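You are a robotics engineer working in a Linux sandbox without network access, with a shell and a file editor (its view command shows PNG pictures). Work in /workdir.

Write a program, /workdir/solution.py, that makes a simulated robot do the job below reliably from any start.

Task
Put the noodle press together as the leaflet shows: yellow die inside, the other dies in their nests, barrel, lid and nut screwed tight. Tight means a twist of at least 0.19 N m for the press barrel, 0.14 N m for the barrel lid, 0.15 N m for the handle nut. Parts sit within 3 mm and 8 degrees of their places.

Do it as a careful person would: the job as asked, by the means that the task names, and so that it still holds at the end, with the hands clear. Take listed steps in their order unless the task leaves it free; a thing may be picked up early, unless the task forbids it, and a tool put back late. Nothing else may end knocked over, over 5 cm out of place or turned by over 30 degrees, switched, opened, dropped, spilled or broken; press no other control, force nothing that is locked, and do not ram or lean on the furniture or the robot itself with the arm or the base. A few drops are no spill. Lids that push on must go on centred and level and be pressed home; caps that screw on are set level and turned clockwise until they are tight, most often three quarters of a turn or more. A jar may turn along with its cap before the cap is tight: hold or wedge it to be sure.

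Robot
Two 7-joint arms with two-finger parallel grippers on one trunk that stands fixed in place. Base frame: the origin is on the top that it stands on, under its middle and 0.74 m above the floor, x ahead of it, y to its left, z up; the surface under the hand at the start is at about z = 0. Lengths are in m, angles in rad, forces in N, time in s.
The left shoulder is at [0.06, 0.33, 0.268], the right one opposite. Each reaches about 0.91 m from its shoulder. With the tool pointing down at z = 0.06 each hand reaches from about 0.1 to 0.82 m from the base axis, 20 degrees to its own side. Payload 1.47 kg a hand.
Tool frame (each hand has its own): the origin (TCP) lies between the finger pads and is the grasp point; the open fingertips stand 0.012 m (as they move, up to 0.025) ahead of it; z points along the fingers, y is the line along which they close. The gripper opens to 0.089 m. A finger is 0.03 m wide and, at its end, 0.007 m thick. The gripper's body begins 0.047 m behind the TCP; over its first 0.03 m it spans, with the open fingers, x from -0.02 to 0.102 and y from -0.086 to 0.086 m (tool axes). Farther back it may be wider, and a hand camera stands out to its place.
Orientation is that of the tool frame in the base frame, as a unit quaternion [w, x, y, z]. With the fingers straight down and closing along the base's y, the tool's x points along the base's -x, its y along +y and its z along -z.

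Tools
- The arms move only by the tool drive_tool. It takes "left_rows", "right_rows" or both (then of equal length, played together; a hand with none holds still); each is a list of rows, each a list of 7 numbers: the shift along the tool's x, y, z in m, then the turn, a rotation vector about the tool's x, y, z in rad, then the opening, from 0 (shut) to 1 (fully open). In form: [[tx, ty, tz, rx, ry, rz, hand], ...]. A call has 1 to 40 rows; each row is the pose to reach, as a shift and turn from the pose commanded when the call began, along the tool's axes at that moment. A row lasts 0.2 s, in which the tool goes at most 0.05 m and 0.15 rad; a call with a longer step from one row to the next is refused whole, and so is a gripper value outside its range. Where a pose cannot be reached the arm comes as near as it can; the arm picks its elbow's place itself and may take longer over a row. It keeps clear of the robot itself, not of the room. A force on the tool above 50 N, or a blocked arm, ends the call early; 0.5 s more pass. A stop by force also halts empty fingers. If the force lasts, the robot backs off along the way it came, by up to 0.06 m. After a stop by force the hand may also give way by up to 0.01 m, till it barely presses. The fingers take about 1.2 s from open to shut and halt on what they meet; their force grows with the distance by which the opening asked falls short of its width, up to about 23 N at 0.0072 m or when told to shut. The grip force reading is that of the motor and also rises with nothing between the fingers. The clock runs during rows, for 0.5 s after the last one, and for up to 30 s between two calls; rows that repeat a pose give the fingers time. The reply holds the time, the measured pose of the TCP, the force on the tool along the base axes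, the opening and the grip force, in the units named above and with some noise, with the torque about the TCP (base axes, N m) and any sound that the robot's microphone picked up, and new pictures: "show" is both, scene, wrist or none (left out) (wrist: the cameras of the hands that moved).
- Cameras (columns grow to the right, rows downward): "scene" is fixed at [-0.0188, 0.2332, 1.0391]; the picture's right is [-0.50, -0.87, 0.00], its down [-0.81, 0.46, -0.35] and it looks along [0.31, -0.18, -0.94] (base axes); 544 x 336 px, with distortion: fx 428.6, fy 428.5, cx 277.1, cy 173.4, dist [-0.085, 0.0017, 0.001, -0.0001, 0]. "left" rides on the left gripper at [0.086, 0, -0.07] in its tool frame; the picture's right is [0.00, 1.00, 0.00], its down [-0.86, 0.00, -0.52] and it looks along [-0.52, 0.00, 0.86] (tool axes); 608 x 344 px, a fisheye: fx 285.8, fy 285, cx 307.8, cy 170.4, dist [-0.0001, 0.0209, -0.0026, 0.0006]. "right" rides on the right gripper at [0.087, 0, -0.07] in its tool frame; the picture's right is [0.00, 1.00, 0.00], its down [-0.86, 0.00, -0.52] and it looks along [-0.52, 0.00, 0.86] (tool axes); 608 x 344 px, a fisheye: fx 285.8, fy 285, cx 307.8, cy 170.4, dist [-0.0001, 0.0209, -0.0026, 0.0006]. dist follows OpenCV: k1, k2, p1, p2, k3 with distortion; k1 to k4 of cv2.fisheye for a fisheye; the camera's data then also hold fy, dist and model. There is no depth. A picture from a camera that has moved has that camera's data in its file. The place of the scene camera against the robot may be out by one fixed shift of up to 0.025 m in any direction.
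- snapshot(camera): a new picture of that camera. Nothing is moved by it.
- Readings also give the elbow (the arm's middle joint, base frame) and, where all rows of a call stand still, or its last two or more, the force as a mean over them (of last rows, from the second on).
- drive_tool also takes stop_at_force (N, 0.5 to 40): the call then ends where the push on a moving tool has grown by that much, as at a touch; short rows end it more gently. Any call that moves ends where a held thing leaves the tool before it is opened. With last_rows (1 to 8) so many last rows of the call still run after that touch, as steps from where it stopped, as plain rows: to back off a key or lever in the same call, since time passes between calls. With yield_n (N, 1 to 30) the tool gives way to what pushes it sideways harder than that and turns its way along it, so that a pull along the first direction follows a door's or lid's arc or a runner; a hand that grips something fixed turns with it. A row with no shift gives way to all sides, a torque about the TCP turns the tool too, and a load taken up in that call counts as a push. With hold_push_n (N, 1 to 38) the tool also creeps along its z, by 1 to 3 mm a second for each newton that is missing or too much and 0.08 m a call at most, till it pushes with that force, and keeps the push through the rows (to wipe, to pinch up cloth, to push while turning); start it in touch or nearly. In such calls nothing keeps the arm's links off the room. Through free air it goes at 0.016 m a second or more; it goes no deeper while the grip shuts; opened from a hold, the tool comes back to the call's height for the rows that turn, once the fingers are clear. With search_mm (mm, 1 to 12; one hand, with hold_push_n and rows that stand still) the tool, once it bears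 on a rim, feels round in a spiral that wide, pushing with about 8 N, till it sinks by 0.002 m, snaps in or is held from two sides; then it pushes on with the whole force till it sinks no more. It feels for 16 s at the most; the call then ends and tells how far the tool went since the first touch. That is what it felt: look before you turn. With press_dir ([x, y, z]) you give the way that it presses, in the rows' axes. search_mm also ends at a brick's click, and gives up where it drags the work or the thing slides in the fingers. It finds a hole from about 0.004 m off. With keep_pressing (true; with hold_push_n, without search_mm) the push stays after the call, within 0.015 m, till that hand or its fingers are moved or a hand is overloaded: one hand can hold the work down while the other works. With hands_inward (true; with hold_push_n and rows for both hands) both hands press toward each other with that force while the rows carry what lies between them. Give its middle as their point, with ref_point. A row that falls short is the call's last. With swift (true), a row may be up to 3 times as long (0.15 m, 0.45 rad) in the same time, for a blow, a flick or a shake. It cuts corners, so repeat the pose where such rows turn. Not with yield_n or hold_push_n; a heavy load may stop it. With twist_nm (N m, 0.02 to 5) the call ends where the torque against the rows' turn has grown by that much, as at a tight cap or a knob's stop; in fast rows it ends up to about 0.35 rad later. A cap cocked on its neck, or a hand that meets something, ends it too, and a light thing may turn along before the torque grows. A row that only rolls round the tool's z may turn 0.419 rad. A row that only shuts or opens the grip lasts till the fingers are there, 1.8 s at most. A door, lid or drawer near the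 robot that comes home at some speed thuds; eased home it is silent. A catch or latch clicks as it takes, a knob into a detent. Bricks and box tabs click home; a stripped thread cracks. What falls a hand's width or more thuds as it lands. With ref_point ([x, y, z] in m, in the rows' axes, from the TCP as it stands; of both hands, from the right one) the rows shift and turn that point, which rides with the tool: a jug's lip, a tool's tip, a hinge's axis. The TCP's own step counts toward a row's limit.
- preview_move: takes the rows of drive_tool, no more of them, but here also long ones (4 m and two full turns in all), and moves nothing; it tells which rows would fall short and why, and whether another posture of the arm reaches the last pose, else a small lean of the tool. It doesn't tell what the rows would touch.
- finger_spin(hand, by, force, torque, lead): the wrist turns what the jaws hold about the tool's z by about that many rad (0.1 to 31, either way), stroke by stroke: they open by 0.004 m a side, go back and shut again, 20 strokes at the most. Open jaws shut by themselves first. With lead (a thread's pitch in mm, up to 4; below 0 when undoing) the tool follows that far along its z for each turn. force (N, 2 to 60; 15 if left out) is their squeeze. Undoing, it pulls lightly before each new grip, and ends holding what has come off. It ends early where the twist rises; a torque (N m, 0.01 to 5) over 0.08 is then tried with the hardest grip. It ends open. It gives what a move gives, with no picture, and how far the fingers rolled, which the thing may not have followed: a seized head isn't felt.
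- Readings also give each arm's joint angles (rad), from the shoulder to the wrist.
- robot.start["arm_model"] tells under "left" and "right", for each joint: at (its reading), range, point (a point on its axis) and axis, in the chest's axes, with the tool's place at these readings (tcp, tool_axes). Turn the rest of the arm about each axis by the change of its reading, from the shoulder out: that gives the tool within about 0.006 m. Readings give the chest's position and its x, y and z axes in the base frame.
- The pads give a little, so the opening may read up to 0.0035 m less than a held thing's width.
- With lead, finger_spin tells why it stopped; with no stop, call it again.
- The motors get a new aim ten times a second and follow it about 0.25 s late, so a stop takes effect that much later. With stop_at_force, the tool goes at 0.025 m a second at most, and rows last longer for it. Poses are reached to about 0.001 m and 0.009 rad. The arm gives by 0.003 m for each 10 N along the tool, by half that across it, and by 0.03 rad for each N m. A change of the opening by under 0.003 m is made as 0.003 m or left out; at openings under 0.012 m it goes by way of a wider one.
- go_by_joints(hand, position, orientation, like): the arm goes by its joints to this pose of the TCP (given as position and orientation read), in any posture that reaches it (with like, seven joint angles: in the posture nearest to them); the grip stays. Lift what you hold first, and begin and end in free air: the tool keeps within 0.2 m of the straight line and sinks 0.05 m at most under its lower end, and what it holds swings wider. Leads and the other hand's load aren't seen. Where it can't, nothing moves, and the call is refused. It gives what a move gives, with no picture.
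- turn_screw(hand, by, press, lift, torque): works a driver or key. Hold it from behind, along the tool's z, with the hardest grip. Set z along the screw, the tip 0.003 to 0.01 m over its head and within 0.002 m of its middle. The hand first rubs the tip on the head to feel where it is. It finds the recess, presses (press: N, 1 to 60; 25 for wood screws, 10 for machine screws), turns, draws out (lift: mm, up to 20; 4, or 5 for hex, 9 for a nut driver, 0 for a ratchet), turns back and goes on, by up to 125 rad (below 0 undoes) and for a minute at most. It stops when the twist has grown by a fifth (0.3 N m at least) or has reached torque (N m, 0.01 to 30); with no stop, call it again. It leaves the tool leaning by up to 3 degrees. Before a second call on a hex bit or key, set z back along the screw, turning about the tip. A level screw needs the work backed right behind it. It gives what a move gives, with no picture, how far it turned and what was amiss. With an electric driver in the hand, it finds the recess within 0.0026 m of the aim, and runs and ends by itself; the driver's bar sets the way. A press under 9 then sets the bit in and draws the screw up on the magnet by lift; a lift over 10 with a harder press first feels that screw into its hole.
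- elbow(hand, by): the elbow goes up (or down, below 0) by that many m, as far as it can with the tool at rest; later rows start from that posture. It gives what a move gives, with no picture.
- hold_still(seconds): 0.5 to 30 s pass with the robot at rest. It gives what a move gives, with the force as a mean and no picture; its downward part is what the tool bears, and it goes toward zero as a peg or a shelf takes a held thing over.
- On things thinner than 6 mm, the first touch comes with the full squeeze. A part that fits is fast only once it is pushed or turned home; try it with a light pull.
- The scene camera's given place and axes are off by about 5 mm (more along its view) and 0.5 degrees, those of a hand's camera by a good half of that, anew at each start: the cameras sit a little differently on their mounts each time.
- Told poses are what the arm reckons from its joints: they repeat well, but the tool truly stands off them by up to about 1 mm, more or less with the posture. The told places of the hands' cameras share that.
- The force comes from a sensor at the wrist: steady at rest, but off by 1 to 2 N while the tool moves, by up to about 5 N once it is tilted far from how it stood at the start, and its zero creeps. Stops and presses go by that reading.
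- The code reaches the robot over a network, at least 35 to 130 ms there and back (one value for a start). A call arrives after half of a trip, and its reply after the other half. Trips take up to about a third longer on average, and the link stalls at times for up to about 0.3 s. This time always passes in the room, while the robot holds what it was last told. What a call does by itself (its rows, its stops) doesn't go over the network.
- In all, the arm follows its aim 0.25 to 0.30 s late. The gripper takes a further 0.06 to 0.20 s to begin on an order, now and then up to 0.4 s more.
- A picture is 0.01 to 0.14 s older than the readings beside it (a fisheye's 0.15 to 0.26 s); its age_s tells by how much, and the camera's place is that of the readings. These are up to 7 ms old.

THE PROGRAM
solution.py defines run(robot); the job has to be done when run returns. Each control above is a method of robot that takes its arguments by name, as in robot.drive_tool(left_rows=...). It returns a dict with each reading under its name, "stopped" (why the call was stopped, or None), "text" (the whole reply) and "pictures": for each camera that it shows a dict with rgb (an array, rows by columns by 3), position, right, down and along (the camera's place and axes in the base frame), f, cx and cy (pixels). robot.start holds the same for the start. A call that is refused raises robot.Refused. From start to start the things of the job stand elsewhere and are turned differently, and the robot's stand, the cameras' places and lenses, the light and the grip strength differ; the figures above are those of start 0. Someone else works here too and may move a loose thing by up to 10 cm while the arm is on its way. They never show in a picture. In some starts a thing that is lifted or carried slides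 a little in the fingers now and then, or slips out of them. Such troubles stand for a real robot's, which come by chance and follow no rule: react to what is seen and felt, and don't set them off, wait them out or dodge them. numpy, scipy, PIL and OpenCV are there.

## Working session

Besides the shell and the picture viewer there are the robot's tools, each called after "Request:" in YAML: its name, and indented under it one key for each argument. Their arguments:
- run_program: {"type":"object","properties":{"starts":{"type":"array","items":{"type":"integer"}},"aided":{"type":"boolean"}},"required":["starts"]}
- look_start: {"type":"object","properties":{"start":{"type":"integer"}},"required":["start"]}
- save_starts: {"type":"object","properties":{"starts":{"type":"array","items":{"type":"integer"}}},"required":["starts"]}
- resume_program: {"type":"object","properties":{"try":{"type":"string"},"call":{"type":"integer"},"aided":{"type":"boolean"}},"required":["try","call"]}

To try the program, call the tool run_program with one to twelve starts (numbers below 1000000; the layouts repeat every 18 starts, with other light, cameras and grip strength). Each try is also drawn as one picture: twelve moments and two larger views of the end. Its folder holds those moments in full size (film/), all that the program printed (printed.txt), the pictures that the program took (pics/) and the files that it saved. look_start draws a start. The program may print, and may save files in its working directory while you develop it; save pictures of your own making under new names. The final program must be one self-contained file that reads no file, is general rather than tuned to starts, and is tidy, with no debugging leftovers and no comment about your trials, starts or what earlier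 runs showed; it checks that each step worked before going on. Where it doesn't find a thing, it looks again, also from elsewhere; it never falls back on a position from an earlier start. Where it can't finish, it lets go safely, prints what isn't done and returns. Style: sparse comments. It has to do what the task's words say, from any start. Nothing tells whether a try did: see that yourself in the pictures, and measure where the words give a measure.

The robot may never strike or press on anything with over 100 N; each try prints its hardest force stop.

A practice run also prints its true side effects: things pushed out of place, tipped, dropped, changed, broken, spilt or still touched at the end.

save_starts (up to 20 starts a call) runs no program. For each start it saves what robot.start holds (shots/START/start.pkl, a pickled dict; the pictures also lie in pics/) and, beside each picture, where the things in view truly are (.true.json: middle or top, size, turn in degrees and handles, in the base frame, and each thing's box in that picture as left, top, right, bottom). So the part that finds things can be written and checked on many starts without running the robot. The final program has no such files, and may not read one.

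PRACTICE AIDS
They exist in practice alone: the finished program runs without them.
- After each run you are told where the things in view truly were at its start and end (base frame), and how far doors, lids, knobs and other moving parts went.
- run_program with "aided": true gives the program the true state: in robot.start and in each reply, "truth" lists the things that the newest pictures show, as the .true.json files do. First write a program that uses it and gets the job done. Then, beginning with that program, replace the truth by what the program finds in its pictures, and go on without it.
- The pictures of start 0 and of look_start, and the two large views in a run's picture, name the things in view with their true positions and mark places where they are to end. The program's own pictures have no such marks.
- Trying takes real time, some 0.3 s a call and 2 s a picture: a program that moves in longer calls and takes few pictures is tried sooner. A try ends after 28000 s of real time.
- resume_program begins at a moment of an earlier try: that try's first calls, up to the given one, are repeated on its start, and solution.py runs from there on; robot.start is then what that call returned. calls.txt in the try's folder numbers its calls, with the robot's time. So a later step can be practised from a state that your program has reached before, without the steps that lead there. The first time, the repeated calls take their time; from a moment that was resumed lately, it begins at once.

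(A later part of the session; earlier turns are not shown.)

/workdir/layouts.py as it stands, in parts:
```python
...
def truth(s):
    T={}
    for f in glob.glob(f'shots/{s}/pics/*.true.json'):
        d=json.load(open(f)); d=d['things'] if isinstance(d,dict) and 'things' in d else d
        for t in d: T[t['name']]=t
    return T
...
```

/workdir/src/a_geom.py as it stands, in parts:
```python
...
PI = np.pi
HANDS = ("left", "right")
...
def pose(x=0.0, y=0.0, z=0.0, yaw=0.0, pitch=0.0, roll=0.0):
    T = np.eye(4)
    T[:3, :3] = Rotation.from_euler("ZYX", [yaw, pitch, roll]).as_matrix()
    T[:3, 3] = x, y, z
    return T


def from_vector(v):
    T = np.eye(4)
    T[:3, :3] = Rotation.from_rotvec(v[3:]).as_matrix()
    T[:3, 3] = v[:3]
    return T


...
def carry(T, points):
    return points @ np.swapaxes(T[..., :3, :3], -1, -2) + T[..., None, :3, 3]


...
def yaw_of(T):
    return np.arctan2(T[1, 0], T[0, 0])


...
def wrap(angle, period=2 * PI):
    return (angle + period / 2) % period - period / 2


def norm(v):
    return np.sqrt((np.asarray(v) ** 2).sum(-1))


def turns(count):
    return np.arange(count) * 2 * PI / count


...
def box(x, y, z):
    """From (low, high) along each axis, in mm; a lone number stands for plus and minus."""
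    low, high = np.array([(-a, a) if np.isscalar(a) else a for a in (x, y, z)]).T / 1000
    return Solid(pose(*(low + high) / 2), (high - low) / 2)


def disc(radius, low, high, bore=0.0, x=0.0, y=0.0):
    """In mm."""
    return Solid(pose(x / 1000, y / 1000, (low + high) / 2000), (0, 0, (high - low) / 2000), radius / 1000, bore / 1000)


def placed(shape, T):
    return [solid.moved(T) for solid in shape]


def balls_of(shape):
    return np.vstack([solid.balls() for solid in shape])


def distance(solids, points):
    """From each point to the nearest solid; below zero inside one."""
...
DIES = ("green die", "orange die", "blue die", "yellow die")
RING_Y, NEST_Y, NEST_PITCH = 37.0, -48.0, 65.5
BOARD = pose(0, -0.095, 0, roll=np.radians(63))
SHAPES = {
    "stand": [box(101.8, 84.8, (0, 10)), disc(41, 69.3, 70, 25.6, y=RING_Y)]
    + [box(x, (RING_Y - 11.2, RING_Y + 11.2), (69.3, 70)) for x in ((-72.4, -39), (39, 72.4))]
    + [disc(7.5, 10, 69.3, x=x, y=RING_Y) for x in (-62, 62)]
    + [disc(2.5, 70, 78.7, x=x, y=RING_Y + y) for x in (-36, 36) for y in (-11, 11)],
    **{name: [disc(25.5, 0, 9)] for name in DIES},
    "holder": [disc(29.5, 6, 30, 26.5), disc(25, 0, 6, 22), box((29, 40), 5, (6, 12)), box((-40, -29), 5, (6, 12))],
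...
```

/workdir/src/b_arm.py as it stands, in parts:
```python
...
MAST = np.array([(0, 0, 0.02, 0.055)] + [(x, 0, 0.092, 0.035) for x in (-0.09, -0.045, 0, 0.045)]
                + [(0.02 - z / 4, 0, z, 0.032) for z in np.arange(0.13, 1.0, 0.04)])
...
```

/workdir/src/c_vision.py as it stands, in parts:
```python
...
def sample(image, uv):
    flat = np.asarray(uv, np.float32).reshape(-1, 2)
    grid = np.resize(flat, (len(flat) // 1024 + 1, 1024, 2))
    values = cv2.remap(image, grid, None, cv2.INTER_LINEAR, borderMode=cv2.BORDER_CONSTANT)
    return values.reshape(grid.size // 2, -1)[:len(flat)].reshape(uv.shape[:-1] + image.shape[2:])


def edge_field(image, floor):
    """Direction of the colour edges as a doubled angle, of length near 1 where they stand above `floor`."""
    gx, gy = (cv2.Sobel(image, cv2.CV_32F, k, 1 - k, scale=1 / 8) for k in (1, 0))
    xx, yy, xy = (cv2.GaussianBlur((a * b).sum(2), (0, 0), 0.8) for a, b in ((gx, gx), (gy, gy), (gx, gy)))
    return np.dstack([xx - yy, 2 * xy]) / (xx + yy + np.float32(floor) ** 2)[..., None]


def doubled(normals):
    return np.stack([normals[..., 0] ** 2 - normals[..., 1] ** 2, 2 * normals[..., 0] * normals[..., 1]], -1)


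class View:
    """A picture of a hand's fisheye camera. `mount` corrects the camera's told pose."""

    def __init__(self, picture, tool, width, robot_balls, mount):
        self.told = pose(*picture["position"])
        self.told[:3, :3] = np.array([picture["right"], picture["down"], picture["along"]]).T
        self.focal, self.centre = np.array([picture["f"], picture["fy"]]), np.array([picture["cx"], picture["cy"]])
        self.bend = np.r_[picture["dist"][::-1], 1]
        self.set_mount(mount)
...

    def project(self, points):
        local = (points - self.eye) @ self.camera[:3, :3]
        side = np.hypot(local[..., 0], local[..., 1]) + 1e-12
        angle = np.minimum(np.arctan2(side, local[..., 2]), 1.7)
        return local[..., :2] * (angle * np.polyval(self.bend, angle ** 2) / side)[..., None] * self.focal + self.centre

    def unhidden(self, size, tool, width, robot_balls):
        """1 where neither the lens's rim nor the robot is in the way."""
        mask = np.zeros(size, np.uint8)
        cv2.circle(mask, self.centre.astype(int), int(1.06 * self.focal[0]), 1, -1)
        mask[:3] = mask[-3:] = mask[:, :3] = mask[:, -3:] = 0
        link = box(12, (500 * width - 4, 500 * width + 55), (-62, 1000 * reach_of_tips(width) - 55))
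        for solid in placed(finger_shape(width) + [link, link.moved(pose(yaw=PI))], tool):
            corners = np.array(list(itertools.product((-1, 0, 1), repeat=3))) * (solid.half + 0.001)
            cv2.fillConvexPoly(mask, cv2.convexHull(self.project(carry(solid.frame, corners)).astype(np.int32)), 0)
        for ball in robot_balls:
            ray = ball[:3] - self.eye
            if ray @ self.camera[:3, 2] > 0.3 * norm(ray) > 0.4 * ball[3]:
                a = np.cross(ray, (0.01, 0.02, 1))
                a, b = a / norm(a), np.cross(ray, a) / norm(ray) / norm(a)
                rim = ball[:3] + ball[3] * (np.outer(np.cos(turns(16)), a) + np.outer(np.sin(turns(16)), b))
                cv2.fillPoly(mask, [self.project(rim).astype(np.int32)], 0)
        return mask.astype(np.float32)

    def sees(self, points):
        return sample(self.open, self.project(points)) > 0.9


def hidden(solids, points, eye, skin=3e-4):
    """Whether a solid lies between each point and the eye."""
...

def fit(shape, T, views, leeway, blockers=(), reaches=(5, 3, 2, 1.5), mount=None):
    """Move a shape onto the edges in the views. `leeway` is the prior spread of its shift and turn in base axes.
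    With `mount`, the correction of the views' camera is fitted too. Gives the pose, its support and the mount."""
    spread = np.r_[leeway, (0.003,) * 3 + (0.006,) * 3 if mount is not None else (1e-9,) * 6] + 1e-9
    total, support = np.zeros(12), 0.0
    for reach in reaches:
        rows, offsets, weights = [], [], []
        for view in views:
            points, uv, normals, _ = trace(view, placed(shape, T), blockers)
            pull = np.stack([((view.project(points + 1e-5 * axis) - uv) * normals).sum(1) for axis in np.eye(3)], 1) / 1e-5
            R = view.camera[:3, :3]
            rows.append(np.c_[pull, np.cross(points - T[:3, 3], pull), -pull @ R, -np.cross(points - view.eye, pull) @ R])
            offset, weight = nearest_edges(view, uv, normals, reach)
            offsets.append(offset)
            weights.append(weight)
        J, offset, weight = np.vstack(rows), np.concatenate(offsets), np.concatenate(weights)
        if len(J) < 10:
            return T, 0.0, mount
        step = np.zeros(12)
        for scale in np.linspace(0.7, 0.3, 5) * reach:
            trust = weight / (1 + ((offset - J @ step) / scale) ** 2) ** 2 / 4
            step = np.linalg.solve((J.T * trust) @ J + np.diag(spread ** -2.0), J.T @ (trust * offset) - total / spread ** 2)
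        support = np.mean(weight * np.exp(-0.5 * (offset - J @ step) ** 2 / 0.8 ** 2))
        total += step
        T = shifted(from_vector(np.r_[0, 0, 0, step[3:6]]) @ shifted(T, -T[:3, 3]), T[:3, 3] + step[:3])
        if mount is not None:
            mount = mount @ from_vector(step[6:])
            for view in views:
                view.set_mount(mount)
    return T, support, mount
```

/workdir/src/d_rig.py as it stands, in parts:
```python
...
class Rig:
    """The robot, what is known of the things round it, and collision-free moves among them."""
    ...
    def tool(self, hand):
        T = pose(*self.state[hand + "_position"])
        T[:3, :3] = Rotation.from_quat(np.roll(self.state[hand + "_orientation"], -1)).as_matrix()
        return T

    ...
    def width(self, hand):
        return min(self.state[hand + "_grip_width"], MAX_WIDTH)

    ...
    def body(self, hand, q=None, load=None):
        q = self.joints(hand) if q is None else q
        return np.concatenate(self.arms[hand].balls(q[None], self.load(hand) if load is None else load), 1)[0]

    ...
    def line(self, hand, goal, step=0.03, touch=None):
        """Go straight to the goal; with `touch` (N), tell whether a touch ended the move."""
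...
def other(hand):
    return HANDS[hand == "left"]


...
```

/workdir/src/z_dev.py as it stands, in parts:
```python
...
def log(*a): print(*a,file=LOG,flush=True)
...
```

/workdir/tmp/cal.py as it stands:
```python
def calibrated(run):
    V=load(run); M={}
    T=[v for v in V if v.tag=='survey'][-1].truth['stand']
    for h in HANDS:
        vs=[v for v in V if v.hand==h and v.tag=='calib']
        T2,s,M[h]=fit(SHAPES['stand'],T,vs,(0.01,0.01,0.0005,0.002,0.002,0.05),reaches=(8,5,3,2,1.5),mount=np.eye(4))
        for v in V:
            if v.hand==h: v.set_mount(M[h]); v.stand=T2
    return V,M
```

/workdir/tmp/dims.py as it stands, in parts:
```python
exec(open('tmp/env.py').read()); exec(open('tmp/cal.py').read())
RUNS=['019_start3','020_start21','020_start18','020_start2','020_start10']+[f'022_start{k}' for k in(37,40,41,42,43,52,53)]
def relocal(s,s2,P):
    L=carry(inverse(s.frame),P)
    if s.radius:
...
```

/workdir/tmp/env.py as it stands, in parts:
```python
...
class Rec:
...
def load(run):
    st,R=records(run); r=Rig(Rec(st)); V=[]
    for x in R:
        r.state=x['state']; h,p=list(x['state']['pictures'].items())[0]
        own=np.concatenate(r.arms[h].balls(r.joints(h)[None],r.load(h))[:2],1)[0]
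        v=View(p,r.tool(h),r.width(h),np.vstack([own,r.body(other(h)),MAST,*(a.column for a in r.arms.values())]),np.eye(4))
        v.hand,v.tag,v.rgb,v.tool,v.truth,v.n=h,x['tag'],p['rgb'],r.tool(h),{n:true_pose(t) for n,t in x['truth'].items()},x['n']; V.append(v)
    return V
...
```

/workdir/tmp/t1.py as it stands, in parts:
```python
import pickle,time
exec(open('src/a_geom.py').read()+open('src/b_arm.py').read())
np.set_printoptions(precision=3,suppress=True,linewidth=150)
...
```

View /workdir/tmp/a.png

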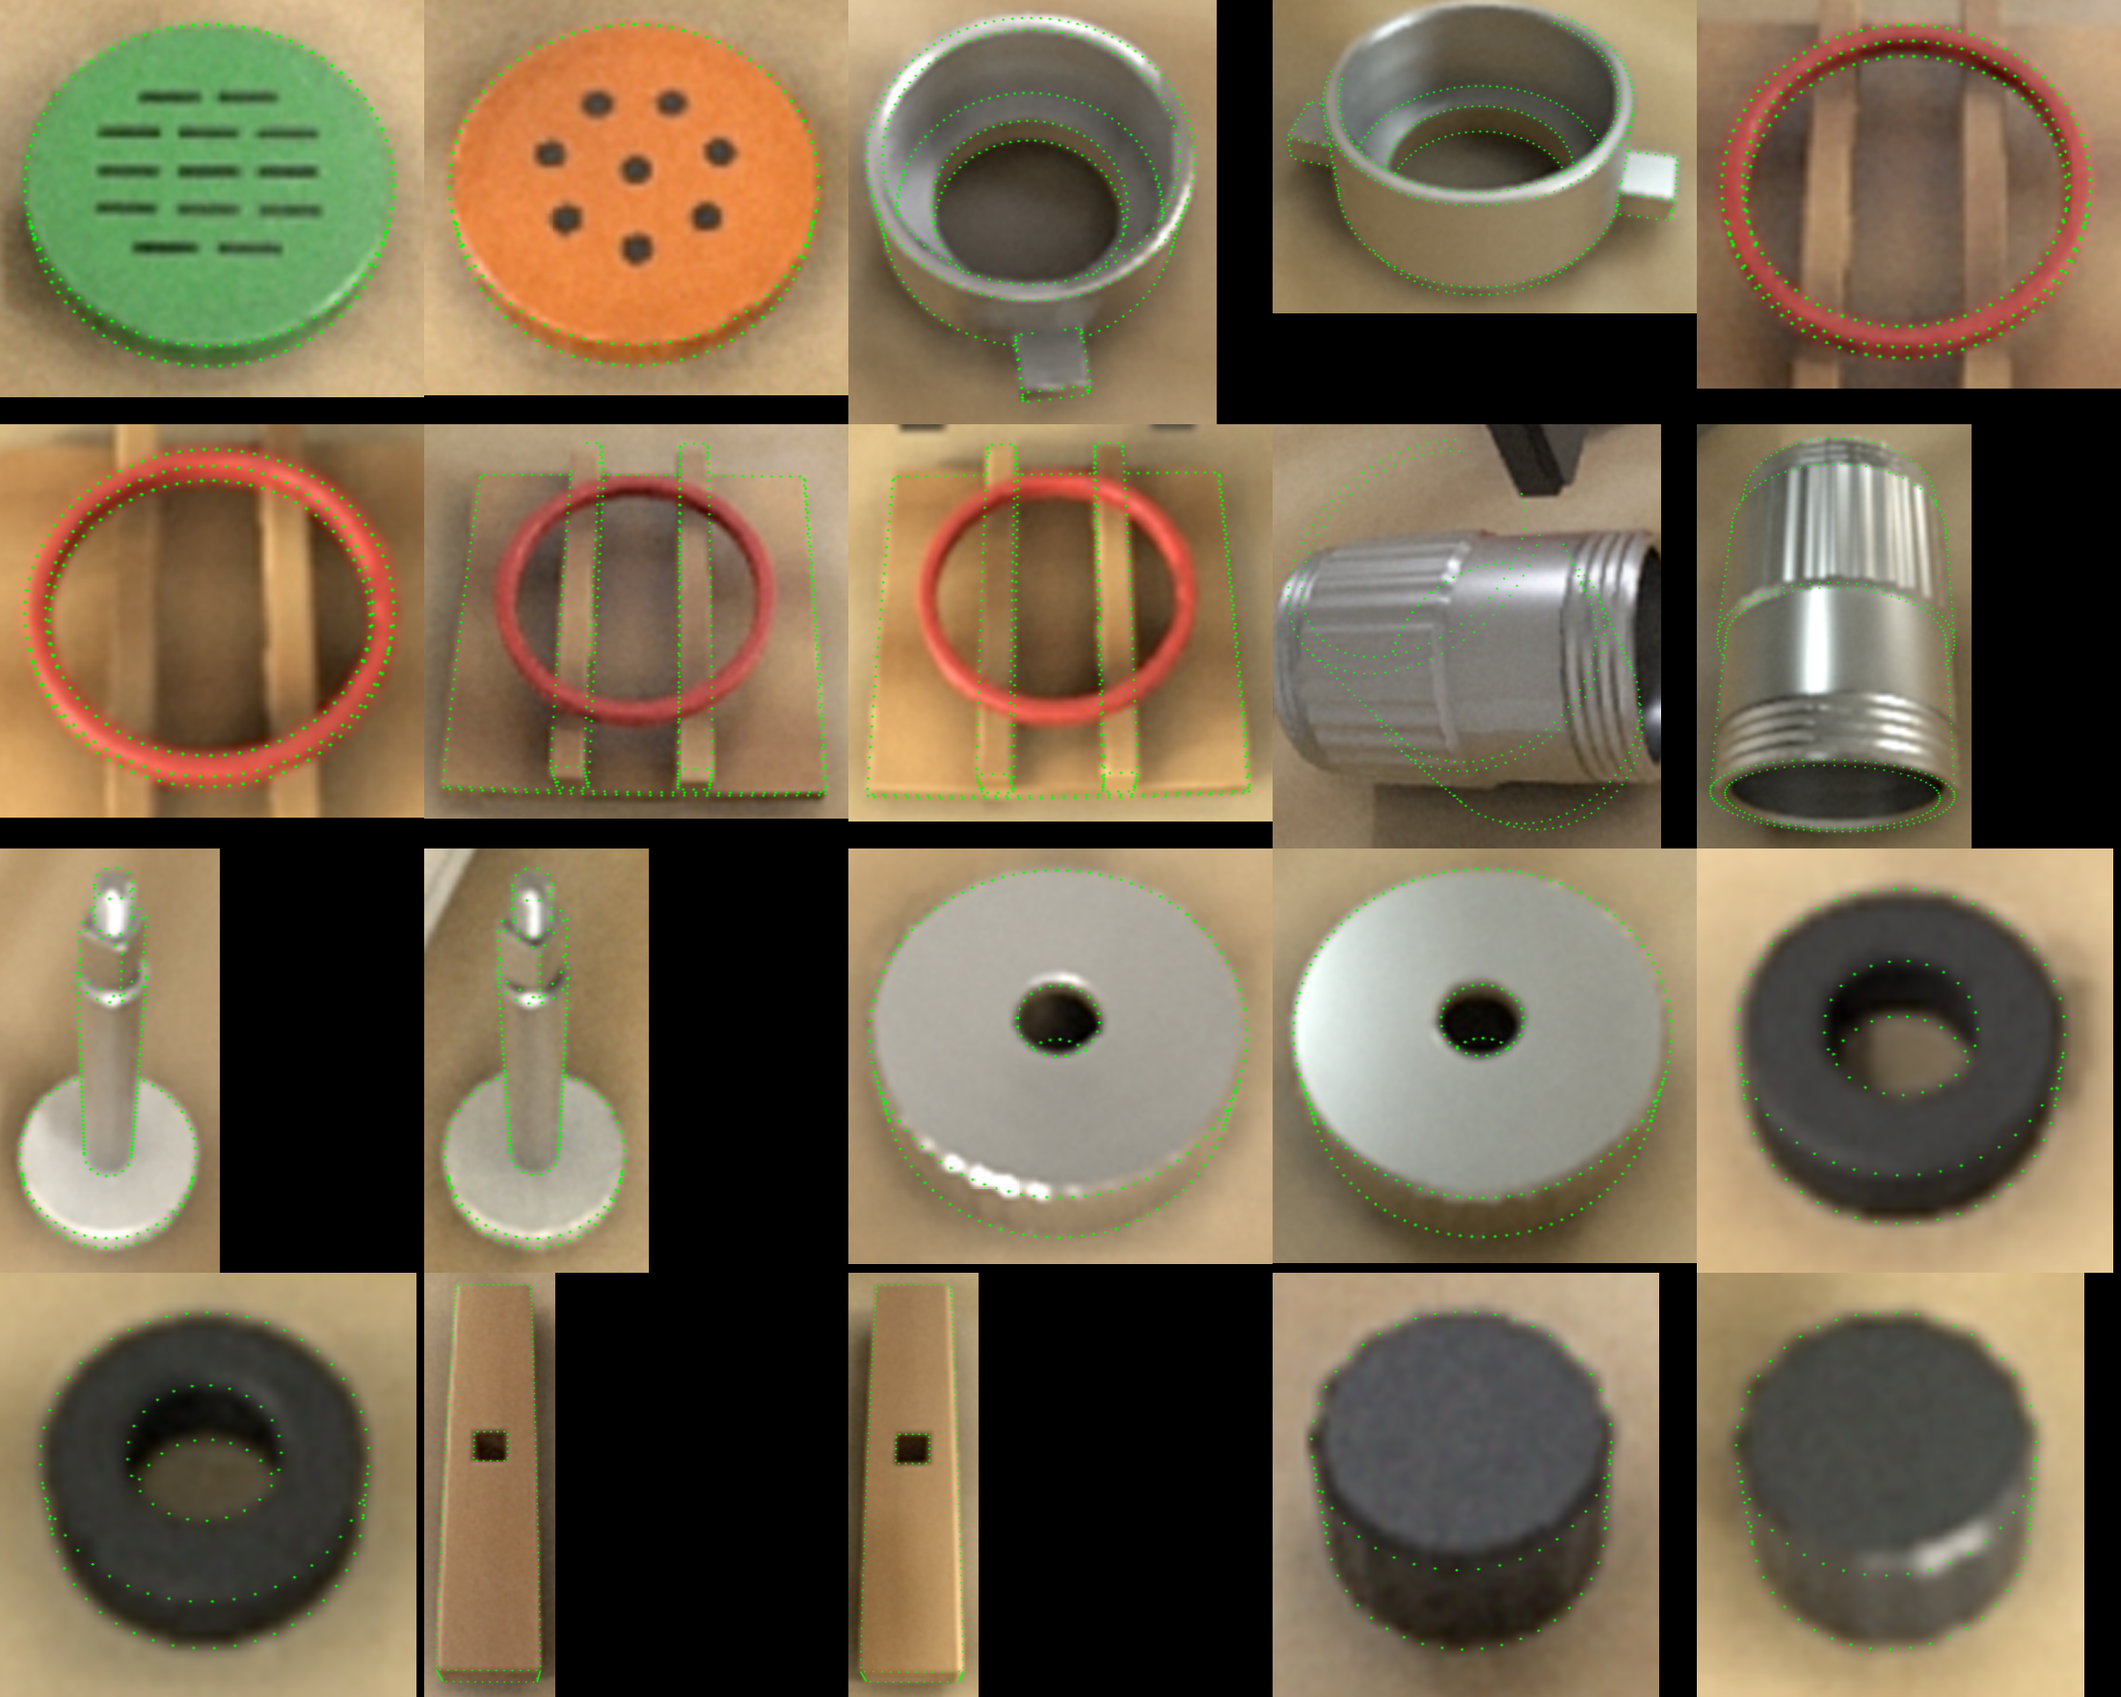

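```bash
cd /workdir && python3 - <<'E'
s=open('src/a_geom.py').read()
a=s.index('    **{name: [disc(25.5')
s=s[:a]+'''    **{name: [disc(25.5, 0.8, 8.2)] for name in DIES},
    "holder": [disc(29.45, 6.5, 29.7, 26.55), disc(25, 0, 8, 19.5)] + [box(x, 6, (6.5, 13)) for x in ((-40, -29), (29, 40))],
    "rest": [box(35.5, 35.5, (0, 2))] + [box(x, 35, (2, 14)) for x in ((-14, -8.2), (8.2, 14))],
    "gasket": [disc(25.7, 0.5, 4.5, 22.8)],
    "barrel": [disc(25.5, 0, 10.5, 22.5), disc(27.4, 10.5, 43.3, 22.5), disc(25.5, 43.3, 80, 22.5)],
    "plunger": [disc(22.2, 0.5, 9.7), disc(6, 9.7, 104.3), box(4, 4, (104.3, 121)), disc(3, 121, 131.5)],
    "lid": [disc(29.1, 0.4, 17.7, 6.3)],
    "buffer ring": [disc(13.95, 1, 11, 6.5)],
    "handle": [box(59.8, 12, (0, 16)), box(4.5, 4.5, (16, 16.01))],
    "nut": [disc(12.6, 0.7, 16.3)],
    "leaflet": placed([box(210, (0, 297), (-1, 0))], BOARD),
}
'''
s=s.replace('roll=np.radians(63)','roll=np.radians(62)')
open('src/a_geom.py','w').write(s)
E
cat > tmp/t9.py <<'E'
__name__='x'
exec(open('tmp/dims.py').read())
pts={'stand':[(x,y,10) for x in(-90,0,90) for y in(-75,-10)],'holder':[(28*np.cos(a),28*np.sin(a),30) for a in turns(8)],'gasket':[(24.2*np.cos(a),24.2*np.sin(a),4) for a in turns(8)],'rest':[(x,y,2) for x in(-30,30) for y in(-25,25)],'barrel':[(-27,0,z) for z in range(10,75,8)],'handle':[(x,0,16) for x in(-50,-30,30,50)],'leaflet':[(x,-95+0.47*k,0.883*k) for x in(-205,-100,0,100,205) for k in (5,50)]}
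for n,r,z in [(d,20,9) for d in DIES]+[('plunger',16,10),('lid',20,18),('buffer ring',10,12),('nut',7,17)]: pts[n]=[(r*np.cos(a),r*np.sin(a),z) for a in turns(8)]
C={n:[] for n in pts}; C['table']=[]
f=lambda c:np.array([np.log(c).mean(),np.log(c[0]/c[1]),np.log(c[1]/c[2])])
for run in RUNS:
    V=load(run); vs=[v for v in V if v.tag=='survey']; th=vs[-1].truth
    g=np.array([(x,y,0) for x in np.arange(0.1,0.48,0.01) for y in np.arange(-0.5,0.5,0.01)]); line=[]
    for v in V:
        ok=v.sees(g)
        if ok.sum()<300: continue
        ref=np.median(sample(v.rgb.astype(np.float32),v.project(g[ok])),0); line.append((v.hand,f(ref)))
        if v.tag!='survey': continue
        C['table']+=[f((c+0.1*ref.mean())/(ref+0.1*ref.mean())) for c in sample(v.rgb.astype(np.float32),v.project(g[ok][::97]))]
        for n in pts:
            P=carry(th[n],np.array(pts[n])/1000); ok=v.sees(P)
            if ok.mean()>0.8 and norm(P[0]-v.eye)<0.6: C[n].append(f((np.median(sample(v.rgb.astype(np.float32),v.project(P[ok])),0)+0.1*ref.mean())/(ref+0.1*ref.mean())))
    print(run,*[(h[0],np.mean([x for k,x in line if k==h],0).round(2),np.std([x for k,x in line if k==h],0).round(2)) for h in HANDS])
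for n,c in C.items(): print(f'{n:12}',len(c),*[np.percentile(np.array(c)[:,k],[5,25,50,75,95]).round(2) for k in range(3)])
E
python3 tmp/t9.py
```

```text
019_start3 ('l', array([4.56, 0.14, 0.34], dtype=float32), array([0.09, 0.02, 0.03], dtype=float32)) ('r', array([4.65, 0.18, 0.34], dtype=float32), array([0.09, 0.01, 0.03], dtype=float32))
020_start21 ('l', array([4.77, 0.16, 0.33], dtype=float32), array([0.08, 0.02, 0.03], dtype=float32)) ('r', array([4.66, 0.17, 0.33], dtype=float32), array([0.12, 0.01, 0.03], dtype=float32))
020_start18 ('l', array([4.66, 0.18, 0.28], dtype=float32), array([0.07, 0.01, 0.03], dtype=float32)) ('r', array([4.62, 0.18, 0.3 ], dtype=float32), array([0.1 , 0.01, 0.02], dtype=float32))
020_start2 ('l', array([4.59, 0.2 , 0.36], dtype=float32), array([0.16, 0.01, 0.02], dtype=float32)) ('r', array([4.52, 0.2 , 0.35], dtype=float32), array([0.19, 0.05, 0.03], dtype=float32))
020_start10 ('l', array([4.39, 0.21, 0.38], dtype=float32), array([0.08, 0.01, 0.03], dtype=float32)) ('r', array([4.36, 0.16, 0.36], dtype=float32), array([0.07, 0.01, 0.03], dtype=float32))
022_start37 ('l', array([4.77, 0.17, 0.3 ], dtype=float32), array([0.11, 0.02, 0.01], dtype=float32)) ('r', array([4.59, 0.17, 0.3 ], dtype=float32), array([0.15, 0.02, 0.03], dtype=float32))
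022_start40 ('l', array([4.7 , 0.2 , 0.35], dtype=float32), array([0.15, 0.02, 0.02], dtype=float32)) ('r', array([4.61, 0.16, 0.31], dtype=float32), array([0.13, 0.02, 0.03], dtype=float32))
022_start41 ('l', array([4.79, 0.24, 0.45], dtype=float32), array([0.09, 0.01, 0.02], dtype=float32)) ('r', array([4.72, 0.26, 0.41], dtype=float32), array([0.07, 0.02, 0.02], dtype=float32))
022_start42 ('l', array([4.59, 0.19, 0.35], dtype=float32), array([0.14, 0.01, 0.03], dtype=float32)) ('r', array([4.48, 0.21, 0.33], dtype=float32), array([0.1 , 0.01, 0.03], dtype=float32))
022_start43 ('l', array([4.74, 0.17, 0.29], dtype=float32), array([0.1 , 0.02, 0.03], dtype=float32)) ('r', array([4.72, 0.19, 0.34], dtype=float32), array([0.11, 0.01, 0.02], dtype=float32))
022_start52 ('l', array([4.7 , 0.18, 0.39], dtype=float32), array([0.09, 0.02, 0.03], dtype=float32)) ('r', array([4.64, 0.19, 0.4 ], dtype=float32), array([0.09, 0.01, 0.02], dtype=float32))
022_start53 ('l', array([4.69, 0.21, 0.37], dtype=float32), array([0.13, 0.02, 0.03], dtype=float32)) ('r', array([4.57, 0.19, 0.32], dtype=float32), array([0.11, 0.01, 0.04], dtype=float32))
stand        61 [-0.72 -0.65 -0.6  -0.49 -0.34] [0.44 0.6  0.66 0.72 0.77] [-0.25 -0.2  -0.18 -0.16 -0.14]
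holder       56 [-0.35 -0.24 -0.15 -0.04  0.42] [-0.14 -0.12 -0.1  -0.08 -0.04] [-0.25 -0.21 -0.16 -0.13 -0.07]
gasket       55 [-0.77 -0.64 -0.55 -0.46 -0.25] [0.25 0.33 0.46 0.53 0.6 ] [-0.12 -0.06 -0.03  0.01  0.09]
rest         48 [-0.61 -0.38 -0.27 -0.15 -0.04] [0.08 0.1  0.12 0.14 0.23] [0.01 0.06 0.09 0.12 0.14]
barrel       61 [-0.25 -0.14  0.02  0.18  0.54] [-0.19 -0.16 -0.15 -0.14 -0.11] [-0.3  -0.27 -0.24 -0.22 -0.19]
handle       51 [-0.49 -0.37 -0.3  -0.24 -0.18] [0.11 0.13 0.14 0.15 0.16] [0.07 0.12 0.14 0.16 0.2 ]
leaflet      24 [0.03 0.28 0.33 0.36 0.44] [-0.14 -0.13 -0.12 -0.1  -0.08] [-0.23 -0.22 -0.2  -0.19 -0.12]
green die    65 [-0.46 -0.38 -0.34 -0.2   0.02] [-0.74 -0.69 -0.66 -0.59 -0.47] [0.05 0.15 0.24 0.26 0.3 ]
orange die   65 [-0.37 -0.27 -0.19 -0.08  0.02] [0.26 0.34 0.41 0.44 0.45] [-0.01  0.19  0.35  0.45  0.54]
blue die     68 [-0.34 -0.29 -0.22 -0.16  0.12] [-0.64 -0.6  -0.57 -0.54 -0.33] [-0.74 -0.72 -0.7  -0.67 -0.5 ]
yellow die   58 [-0.25 -0.15 -0.08 -0.01  0.14] [0.02 0.04 0.05 0.06 0.07] [0.36 0.67 0.81 0.91 1.05]
plunger      51 [-0.    0.16  0.25  0.38  0.51] [-0.17 -0.15 -0.14 -0.13 -0.12] [-0.28 -0.24 -0.23 -0.21 -0.19]
lid          55 [-0.25 -0.16 -0.05  0.23  0.84] [-0.18 -0.16 -0.15 -0.14 -0.12] [-0.31 -0.26 -0.23 -0.22 -0.2 ]
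buffer ring  50 [-1.3  -1.16 -1.06 -0.8  -0.42] [-0.17 -0.14 -0.12 -0.09 -0.07] [-0.27 -0.24 -0.2  -0.16 -0.13]
nut          61 [-1.08 -0.98 -0.89 -0.77 -0.2 ] [-0.18 -0.16 -0.15 -0.13 -0.11] [-0.29 -0.27 -0.25 -0.23 -0.2 ]
table        3029 [-0.63 -0.13  0.02  0.15  0.32] [-0.1  -0.03 -0.01  0.01  0.59] [-0.22 -0.05 -0.01  0.02  0.06]
```

```bash
cd /workdir && python3 - <<'E'
s=open('src/c_vision.py').read()
a=s.index('class View:'); b=s.index('    def project(self, points):')
s=s[:a]+'''class Camera:
    """What is learnt of a hand's camera: the correction of its told pose, and the table's colour in it."""

    def __init__(self):
        self.mount, self.tint = np.eye(4), np.ones(3, np.float32)


class View:
    """A picture of a hand's fisheye camera."""

    def __init__(self, picture, camera, tool, width, robot_balls):
        self.camera, self.told = camera, pose(*picture["position"])
        self.told[:3, :3] = np.array([picture["right"], picture["down"], picture["along"]]).T
        self.focal, self.centre = np.array([picture["f"], picture["fy"]]), np.array([picture["cx"], picture["cy"]])
        self.bend = np.r_[picture["dist"][::-1], 1]
        image = cv2.GaussianBlur(np.asarray(picture["rgb"], np.float32), (0, 0), 0.6)
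        self.open = self.unhidden(image.shape[:2], tool, width, robot_balls)
        self.image = image / np.median(image[self.open > 0].mean(1))
        grain = norm(np.diff(self.image, axis=0))[self.open[1:] > 0]
        self.floor = max(2.2 * np.median(grain), 0.02)

    @property
    def frame(self):
        return self.told @ self.camera.mount

    @property
    def eye(self):
        return self.frame[:3, 3]

'''+s[b:]
s=s.replace("local = (points - self.eye) @ self.camera[:3, :3]","local = (points - self.eye) @ self.frame[:3, :3]")
s=s.replace("ray @ self.camera[:3, 2]","ray @ self.frame[:3, 2]")
s=s.replace("(solid.half + 0.001)","(solid.half + margin)")
s=s.replace("        link = box(12,","        margin = 0.001 if self.camera.mount[:3, 3].any() else 0.004\n        link = box(12,")
s=s.replace("R = view.camera[:3, :3]","R = view.frame[:3, :3]")
s=s.replace('''reaches=(5, 3, 2, 1.5), mount=None):''','''reaches=(5, 3, 2, 1.5), camera=None):''')
s=s.replace('''With `mount`, the correction of the views' camera is fitted too. Gives the pose, its support and the mount."""''','''The mount of the `camera` that took them all is fitted too. Gives the pose and the share of its edges seen."""''')
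s=s.replace("if mount is not None else (1e-9,) * 6]","if camera else (0,) * 6]")
s=s.replace("return T, 0.0, mount","return T, 0.0")
s=s[:s.index("        if mount is not None:\n")]+'''        if camera:
            camera.mount = camera.mount @ from_vector(step[6:])
    return T, support
'''
s=s.replace('''def doubled(normals):
    return np.stack([normals[..., 0] ** 2 - normals[..., 1] ** 2, 2 * normals[..., 0] * normals[..., 1]], -1)


''','')
open('src/c_vision.py','w').write(s)

open('src/c_wfind.py','w').write('''

# ---------------------------------------------------------------- finding things on the table

CELL = 0.0025
TO_TONE = np.float32([[1 / 3, 1, 0], [1 / 3, -1, 1], [1 / 3, 0, -1]])
ON_TABLE = (0.004, 0.004, 0, 0, 0, 0.1)


class Look:
    """How a thing shows from above. Its section at `height` repeats after a turn of `period`; `variants` are the
    further turns that only its whole outline tells apart. Tones are log brightness, red / green and green / blue,
    against the table's."""

    def __init__(self, name, height, tone, spread, period=0.0, variants=(0,), rest=np.eye(4), section=None):
        self.name, self.height, self.tone, self.spread = name, height, np.float32(tone), np.float32(spread)
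        self.variants, self.rest = variants, rest
        self.shape = placed(SHAPES[name], rest)
        inside, outside = section or (self.shape, None)
        reach = norm(balls_of(inside + (outside or []))[:, :2]).max() + 0.012 if period else 0.03
        steps = np.arange(-int(reach / CELL) - 5, int(reach / CELL) + 6) * CELL
        self.yaws = np.arange(0, period, 0.005 / reach) if period else [0.0]
        fine = np.linspace(steps[0] - CELL / 3, steps[-1] + CELL / 3, 3 * len(steps))
        points = np.stack(np.meshgrid(fine, fine, height - 0.002), -1).reshape(-1, 3)
        mask = hidden(inside, points, np.array([0, 0, 50.0])).reshape(len(fine), -1).astype(np.float32)
        around = (hidden(outside, points, np.array([0, 0, 50.0])).reshape(mask.shape).astype(np.float32) if outside
                  else cv2.dilate(mask, cv2.getStructuringElement(cv2.MORPH_ELLIPSE, (25, 25))) - mask)
        self.masks = np.dstack([mask, around])

    def templates(self, yaw):
        size = len(self.masks)
        turned = cv2.warpAffine(self.masks, cv2.getRotationMatrix2D(((size - 1) / 2,) * 2, -np.degrees(yaw), 1), (size, size))
        inside, around = cv2.resize(turned, (size // 3,) * 2, interpolation=cv2.INTER_AREA).transpose(2, 0, 1)
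        edges = edge_field(inside[..., None], 0.3)
        return inside / inside.sum() - around / around.sum(), edges / norm(edges).sum()


GREY, LYING = (-0.15, -0.24), pose(-0.04, 0, 0.0274, pitch=PI / 2)
LOOKS = [
    Look("leaflet", 0, (0.3, -0.12, -0.2), (0.5, 0.1, 0.1), 2 * PI,
         section=([box(210, (-95, -65), (0, 1))], [box(210, (-110, -95), (0, 1))] + [box(x, (-100, -65), (0, 1)) for x in ((-300, -215), (215, 300))])),
    Look("stand", 0.01, (-0.6, 0.62, -0.18), (0.6, 0.25, 0.15), PI, (0, PI)),
    Look("green die", 0.01, (-0.3, -0.64, 0.2), (0.6, 0.25, 0.25)),
    Look("orange die", 0.01, (-0.2, 0.39, 0.33), (0.6, 0.13, 0.25)),
    Look("blue die", 0.01, (-0.2, -0.55, -0.68), (0.6, 0.2, 0.2)),
    Look("yellow die", 0.01, (-0.1, 0.05, 0.8), (0.6, 0.12, 0.35)),
    Look("gasket", 0.018, (-0.55, 0.46, -0.03), (0.6, 0.18, 0.15), rest=pose(z=0.014)),
    Look("plunger", 0.01, (0.25, *GREY), (0.4, 0.08, 0.1)),
    Look("buffer ring", 0.01, (-1.0, -0.12, -0.2), (0.45, 0.1, 0.15)),
    Look("nut", 0.018, (-0.9, *GREY), (0.45, 0.1, 0.15)),
    Look("lid", 0.018, (0.1, *GREY), (0.7, 0.08, 0.1)),
    Look("holder", 0.03, (0, -0.11, -0.18), (0.7, 0.08, 0.1), variants=turns(36)[:18]),
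    Look("barrel", 0.03, (0.1, *GREY), (0.7, 0.08, 0.1), PI, (0, PI), LYING),
    Look("handle", 0.018, (-0.3, 0.14, 0.14), (0.4, 0.07, 0.1), PI),
]


def sharpness(view, points):
    """How much of the picture a level patch at each point takes."""
    ray = view.eye - points
    return view.sees(points) * ray[..., 2] / norm(ray) ** 3


def best_views(views, point, count=4):
    around = point + 0.02 * np.array([(1, 0, 0), (0, 1, 0), (-1, 0, 0), (0, -1, 0), (0, 0, 0)])
    merits = np.array([sharpness(view, around).mean() for view in views])
    return [views[k] for k in np.argsort(-merits)[:count] if merits[k] > 0.2 * merits.max()]


class Plan:
    """The views, laid onto level planes between two corners."""

    def __init__(self, views, low, high):
        self.views, self.layers = views, {}
        self.grid = np.dstack(np.meshgrid(np.arange(low[0], high[0], CELL), np.arange(low[1], high[1], CELL), 0.0)[k] for k in range(3))

    def layer(self, height):
        if height not in self.layers:
            points, weights, tones, edges = self.grid + (0, 0, height), [], [], 0
            for view in self.views:
                merit = cv2.erode(sharpness(view, points).astype(np.float32), np.ones((5, 5)))
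                image = sample(view.image, view.project(points))
                weights.append(merit)
                tones.append(np.log((image / view.camera.tint + 0.1) / 1.1) @ TO_TONE)
                edges += merit[..., None] * edge_field(image, view.floor * np.sqrt(merit + 1) * CELL * view.focal[0])
            total = sum(weights) + 0.1
            self.layers[height] = [w / total for w in weights], tones, edges / total[..., None]
        return self.layers[height]

    def proposals(self, look, taken, count):
        """The likeliest poses off the solids `taken`, and how well each one's colour stands out."""
        weights, tones, edges = self.layer(look.height)
        likeness = sum(w * np.exp(-0.5 * (((t - look.tone) / look.spread) ** 2) @ np.ones(3, np.float32)) for w, t in zip(weights, tones))
        best = np.full((3,) + likeness.shape, -1.0, np.float32)
        for yaw in look.yaws:
            patch, rim = look.templates(yaw)
            colour = cv2.filter2D(likeness, -1, patch, borderType=cv2.BORDER_CONSTANT)
            merit = colour + sum(cv2.filter2D(edges[..., k], -1, rim[..., k], borderType=cv2.BORDER_CONSTANT) for k in (0, 1))
            better = merit > best[0]
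            best[0][better], best[1][better], best[2][better] = merit[better], colour[better], yaw
        peaks = best[0] == cv2.dilate(best[0], np.ones((13, 13)))
        found = np.c_[best[:, peaks].T, self.grid[peaks]]
        found = found[distance(taken, found[:, 3:] + (0, 0, 0.005)) > 0.005]
        return [(pose(x, y, 0, yaw), colour, merit) for merit, colour, yaw, x, y, _ in found[np.argsort(-found[:, 0])[:count]]]

    def candidates(self, look, taken=(), blockers=(), count=4):
        """(score, pose) of the likeliest places of a thing."""
        found = []
        for T, colour, merit in self.proposals(look, list(taken), count):
            views = best_views(self.views, T[:3, 3] + (0, 0, look.height))
            if colour < 0.05 or not views:
                continue
            T, support = fit(look.shape, T, views, ON_TABLE, blockers, (4, 2))
            if len(look.variants) > 1:
                T = max((fit(look.shape, T @ pose(yaw=yaw), views, ON_TABLE, blockers, (1.5,)) for yaw in look.variants), key=lambda f: f[1])[0]
            T, support = fit(look.shape, T, views, ON_TABLE, blockers, (2, 1.5))
            found.append((support, colour, merit, T @ look.rest))
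        return found
'''.replace("np.dstack(np.meshgrid(np.arange(low[0], high[0], CELL), np.arange(low[1], high[1], CELL), 0.0)[k] for k in range(3))","np.dstack(np.meshgrid(np.arange(low[0], high[0], CELL), np.arange(low[1], high[1], CELL), 0.0))"))
s=open('tmp/env.py').read()
s=s.replace("r=Rig(Rec(st)); V=[]","r=Rig(Rec(st)); V=[]; C={h:Camera() for h in HANDS}")
s=s.replace("v=View(p,r.tool(h),r.width(h),np.vstack([own,r.body(other(h)),MAST,*(a.column for a in r.arms.values())]),np.eye(4))","v=View(p,C[h],r.tool(h),r.width(h),np.vstack([own,r.body(other(h)),MAST,*(a.column for a in r.arms.values())]))")
s=s.replace("    return V\n","""    g=np.dstack(np.meshgrid(np.arange(0.1,0.45,0.01),np.arange(-0.4,0.4,0.01),0.0)).reshape(-1,3)
    for h in HANDS:
        vs=[v for v in V if v.hand==h and v.tag=='survey']
        if vs: C[h].tint=np.median(np.vstack([sample(v.image,v.project(g[v.sees(g)])) for v in vs]),0)
    return V
""")
s+="\nRUNS=['019_start3','020_start21','020_start18','020_start2','020_start10']+[f'022_start{k}' for k in(37,40,41,42,43,52,53)]\n"
open('tmp/env.py','w').write(s)
open('tmp/cal.py','w').write('''def calibrated(run):
    V=load(run); T=[v for v in V if v.tag=='survey'][-1].truth['stand']
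    for h in HANDS:
        vs=[v for v in V if v.hand==h and v.tag=='calib']
        fit(SHAPES['stand'],T,vs,(0.01,0.01,0.0005,0.002,0.002,0.05),reaches=(8,5,3,2,1.5),camera=vs[0].camera)
    return V
''')
E
cat > tmp/t10.py <<'E'
t0=__import__('time').time()
exec(open('tmp/env.py').read())
print('import',time.time()-t0)
def mid(n,T): return carry(T,np.array([[0,0,0.04 if n=='barrel' else 0]]))[0]
for run in sys.argv[1:]:
    V=load(run); vs=[v for v in V if v.tag=='survey']; th=vs[-1].truth; P=Plan(vs,(-0.2,-0.85),(0.85,0.85)); taken=[]
    for look in LOOKS:
        t=time.time(); c=P.candidates(look,taken,taken); n=look.name
        def who(T):
            d,k=min((norm(mid(n,T)[:2]-mid(k,X)[:2]),k) for k,X in th.items() if k!='rest')
            return (f'OK {d*1000:.1f} {np.degrees(wrap(yaw_of(T)-yaw_of(th[n]))):.0f}' if k==n else k) if d<0.02 else '-'
        print(f'{n:12} {time.time()-t:.1f}s',' | '.join(f'{s:.2f} {k:.2f} {m:.2f} {who(T)}' for s,k,m,T in c))
        if n in('leaflet','stand'): taken+=placed(SHAPES[n],th[n])
E
python3 tmp/t10.py 020_start10 022_start43
```

```text
import 2.0979275703430176Traceback (most recent call last):
  File "/workdir/tmp/t10.py", line 8, in <module>
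    t=time.time(); c=P.candidates(look,taken,taken); n=look.name
                     ~~~~~~~~~~~~^^^^^^^^^^^^^^^^^^
  File "/workdir/src/c_wfind.py", line 109, in candidates
    for T, colour, merit in self.proposals(look, list(taken), count):
                            ~~~~~~~~~~~~~~^^^^^^^^^^^^^^^^^^^^^^^^^^
  File "/workdir/src/c_wfind.py", line 96, in proposals
    patch, rim = look.templates(yaw)
                 ~~~~~~~~~~~~~~^^^^^
  File "/workdir/src/c_wfind.py", line 34, in templates
    edges = edge_field(inside[..., None], 0.3)
  File "/workdir/src/c_vision.py", line 15, in edge_field
    xx, yy, xy = (cv2.GaussianBlur((a * b).sum(2), (0, 0), 0.8) for a, b in ((gx, gx), (gy, gy), (gx, gy)))
    ^^^^^^^^^^
  File "/workdir/src/c_vision.py", line 15, in <genexpr>
    xx, yy, xy = (cv2.GaussianBlur((a * b).sum(2), (0, 0), 0.8) for a, b in ((gx, gx), (gy, gy), (gx, gy)))
                                   ~~~~~~~~~~~^^^
    return umr_sum(a, axis, dtype, out, keepdims, initial, where)
numpy.exceptions.AxisError: axis 2 is out of bounds for array of dimension 2
```

```bash
cd /workdir && sed -i 's/edge_field(inside\[..., None\], 0.3)/edge_field(np.dstack([inside] * 3), 0.5)/' src/c_wfind.py && python3 tmp/t10.py 020_start10 022_start43
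```

```text
import 1.771167516708374
leaflet      26.4s 0.54 0.52 0.92 OK 1.9 -0 | 0.42 0.49 0.76 - | 0.25 0.48 0.74 - | 0.15 0.33 0.72 -
stand        4.9s 0.29 0.49 1.02 OK 2.6 -1 | 0.13 0.25 0.45 - | 0.41 0.09 0.42 -
green die    0.3s 
orange die   0.3s 
blue die     0.3s 
yellow die   0.3s 
gasket       1.2s 0.49 0.32 0.85 OK 3.0 124
plunger      0.3s 0.61 0.71 1.34 OK 0.7 -80 | 0.20 0.39 0.63 - | 0.15 0.25 0.57 lid
buffer ring  0.2s 0.38 0.40 1.00 nut | 0.43 0.34 0.90 OK 1.5 -7 | 0.23 0.19 0.45 -
nut          0.2s 0.53 0.54 1.08 OK 1.3 49 | 0.42 0.28 0.72 buffer ring | 0.22 0.20 0.46 holder
lid          0.2s 0.36 0.69 1.14 OK 1.0 69 | 0.17 0.45 0.77 plunger | 0.43 0.15 0.74 holder | 0.26 0.38 0.56 -
holder       2.0s 0.44 0.11 0.81 OK 2.3 0 | 0.16 0.10 0.42 lid | 0.23 0.11 0.41 -
barrel       1.5s 0.35 0.51 0.80 OK 1.6 48 | 0.25 0.40 0.68 - | 0.13 0.44 0.63 lid | 0.22 0.40 0.62 -
handle       1.9s 0.23 0.18 0.41 - | 0.08 0.30 0.41 -
leaflet      26.8s 0.53 0.59 1.03 OK 2.7 -0 | 0.19 0.74 0.81 - | 0.16 0.34 0.79 - | 0.29 0.40 0.78 -
stand        5.2s 0.51 0.55 1.14 OK 3.4 0 | 0.40 0.08 0.47 -
green die    0.4s 
orange die   0.4s 
blue die     0.4s 
yellow die   0.3s 
gasket       1.6s 0.46 0.08 0.80 orange die | 0.49 0.32 0.78 OK 1.7 72
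plunger      0.2s 0.50 0.58 1.28 OK 1.3 -174 | 0.14 0.27 0.72 lid
buffer ring  0.2s 0.55 0.49 1.19 OK 1.6 12 | 0.32 0.37 1.03 nut
nut          0.2s 0.52 0.56 1.25 OK 1.6 158 | 0.51 0.39 1.04 buffer ring | 0.15 0.08 0.47 lid
lid          0.2s 0.45 0.70 1.39 OK 0.5 124 | 0.29 0.41 0.88 plunger | 0.34 0.16 0.68 holder
holder       2.6s 0.37 0.29 0.93 OK 0.5 -177 | 0.23 0.12 0.75 lid | 0.20 0.11 0.66 blue die
barrel       1.6s 0.47 0.53 0.90 OK 1.4 11 | 0.16 0.44 0.76 lid | 0.31 0.37 0.70 - | 0.34 0.35 0.60 -
handle       2.0s 0.24 0.32 0.50 - | 0.29 0.21 0.48 - | 0.23 0.31 0.48 -/workdir/src/c_wfind.py:35: RuntimeWarning: invalid value encountered in divide
  return inside / inside.sum() - around / around.sum(), edges / norm(edges).sum()
```

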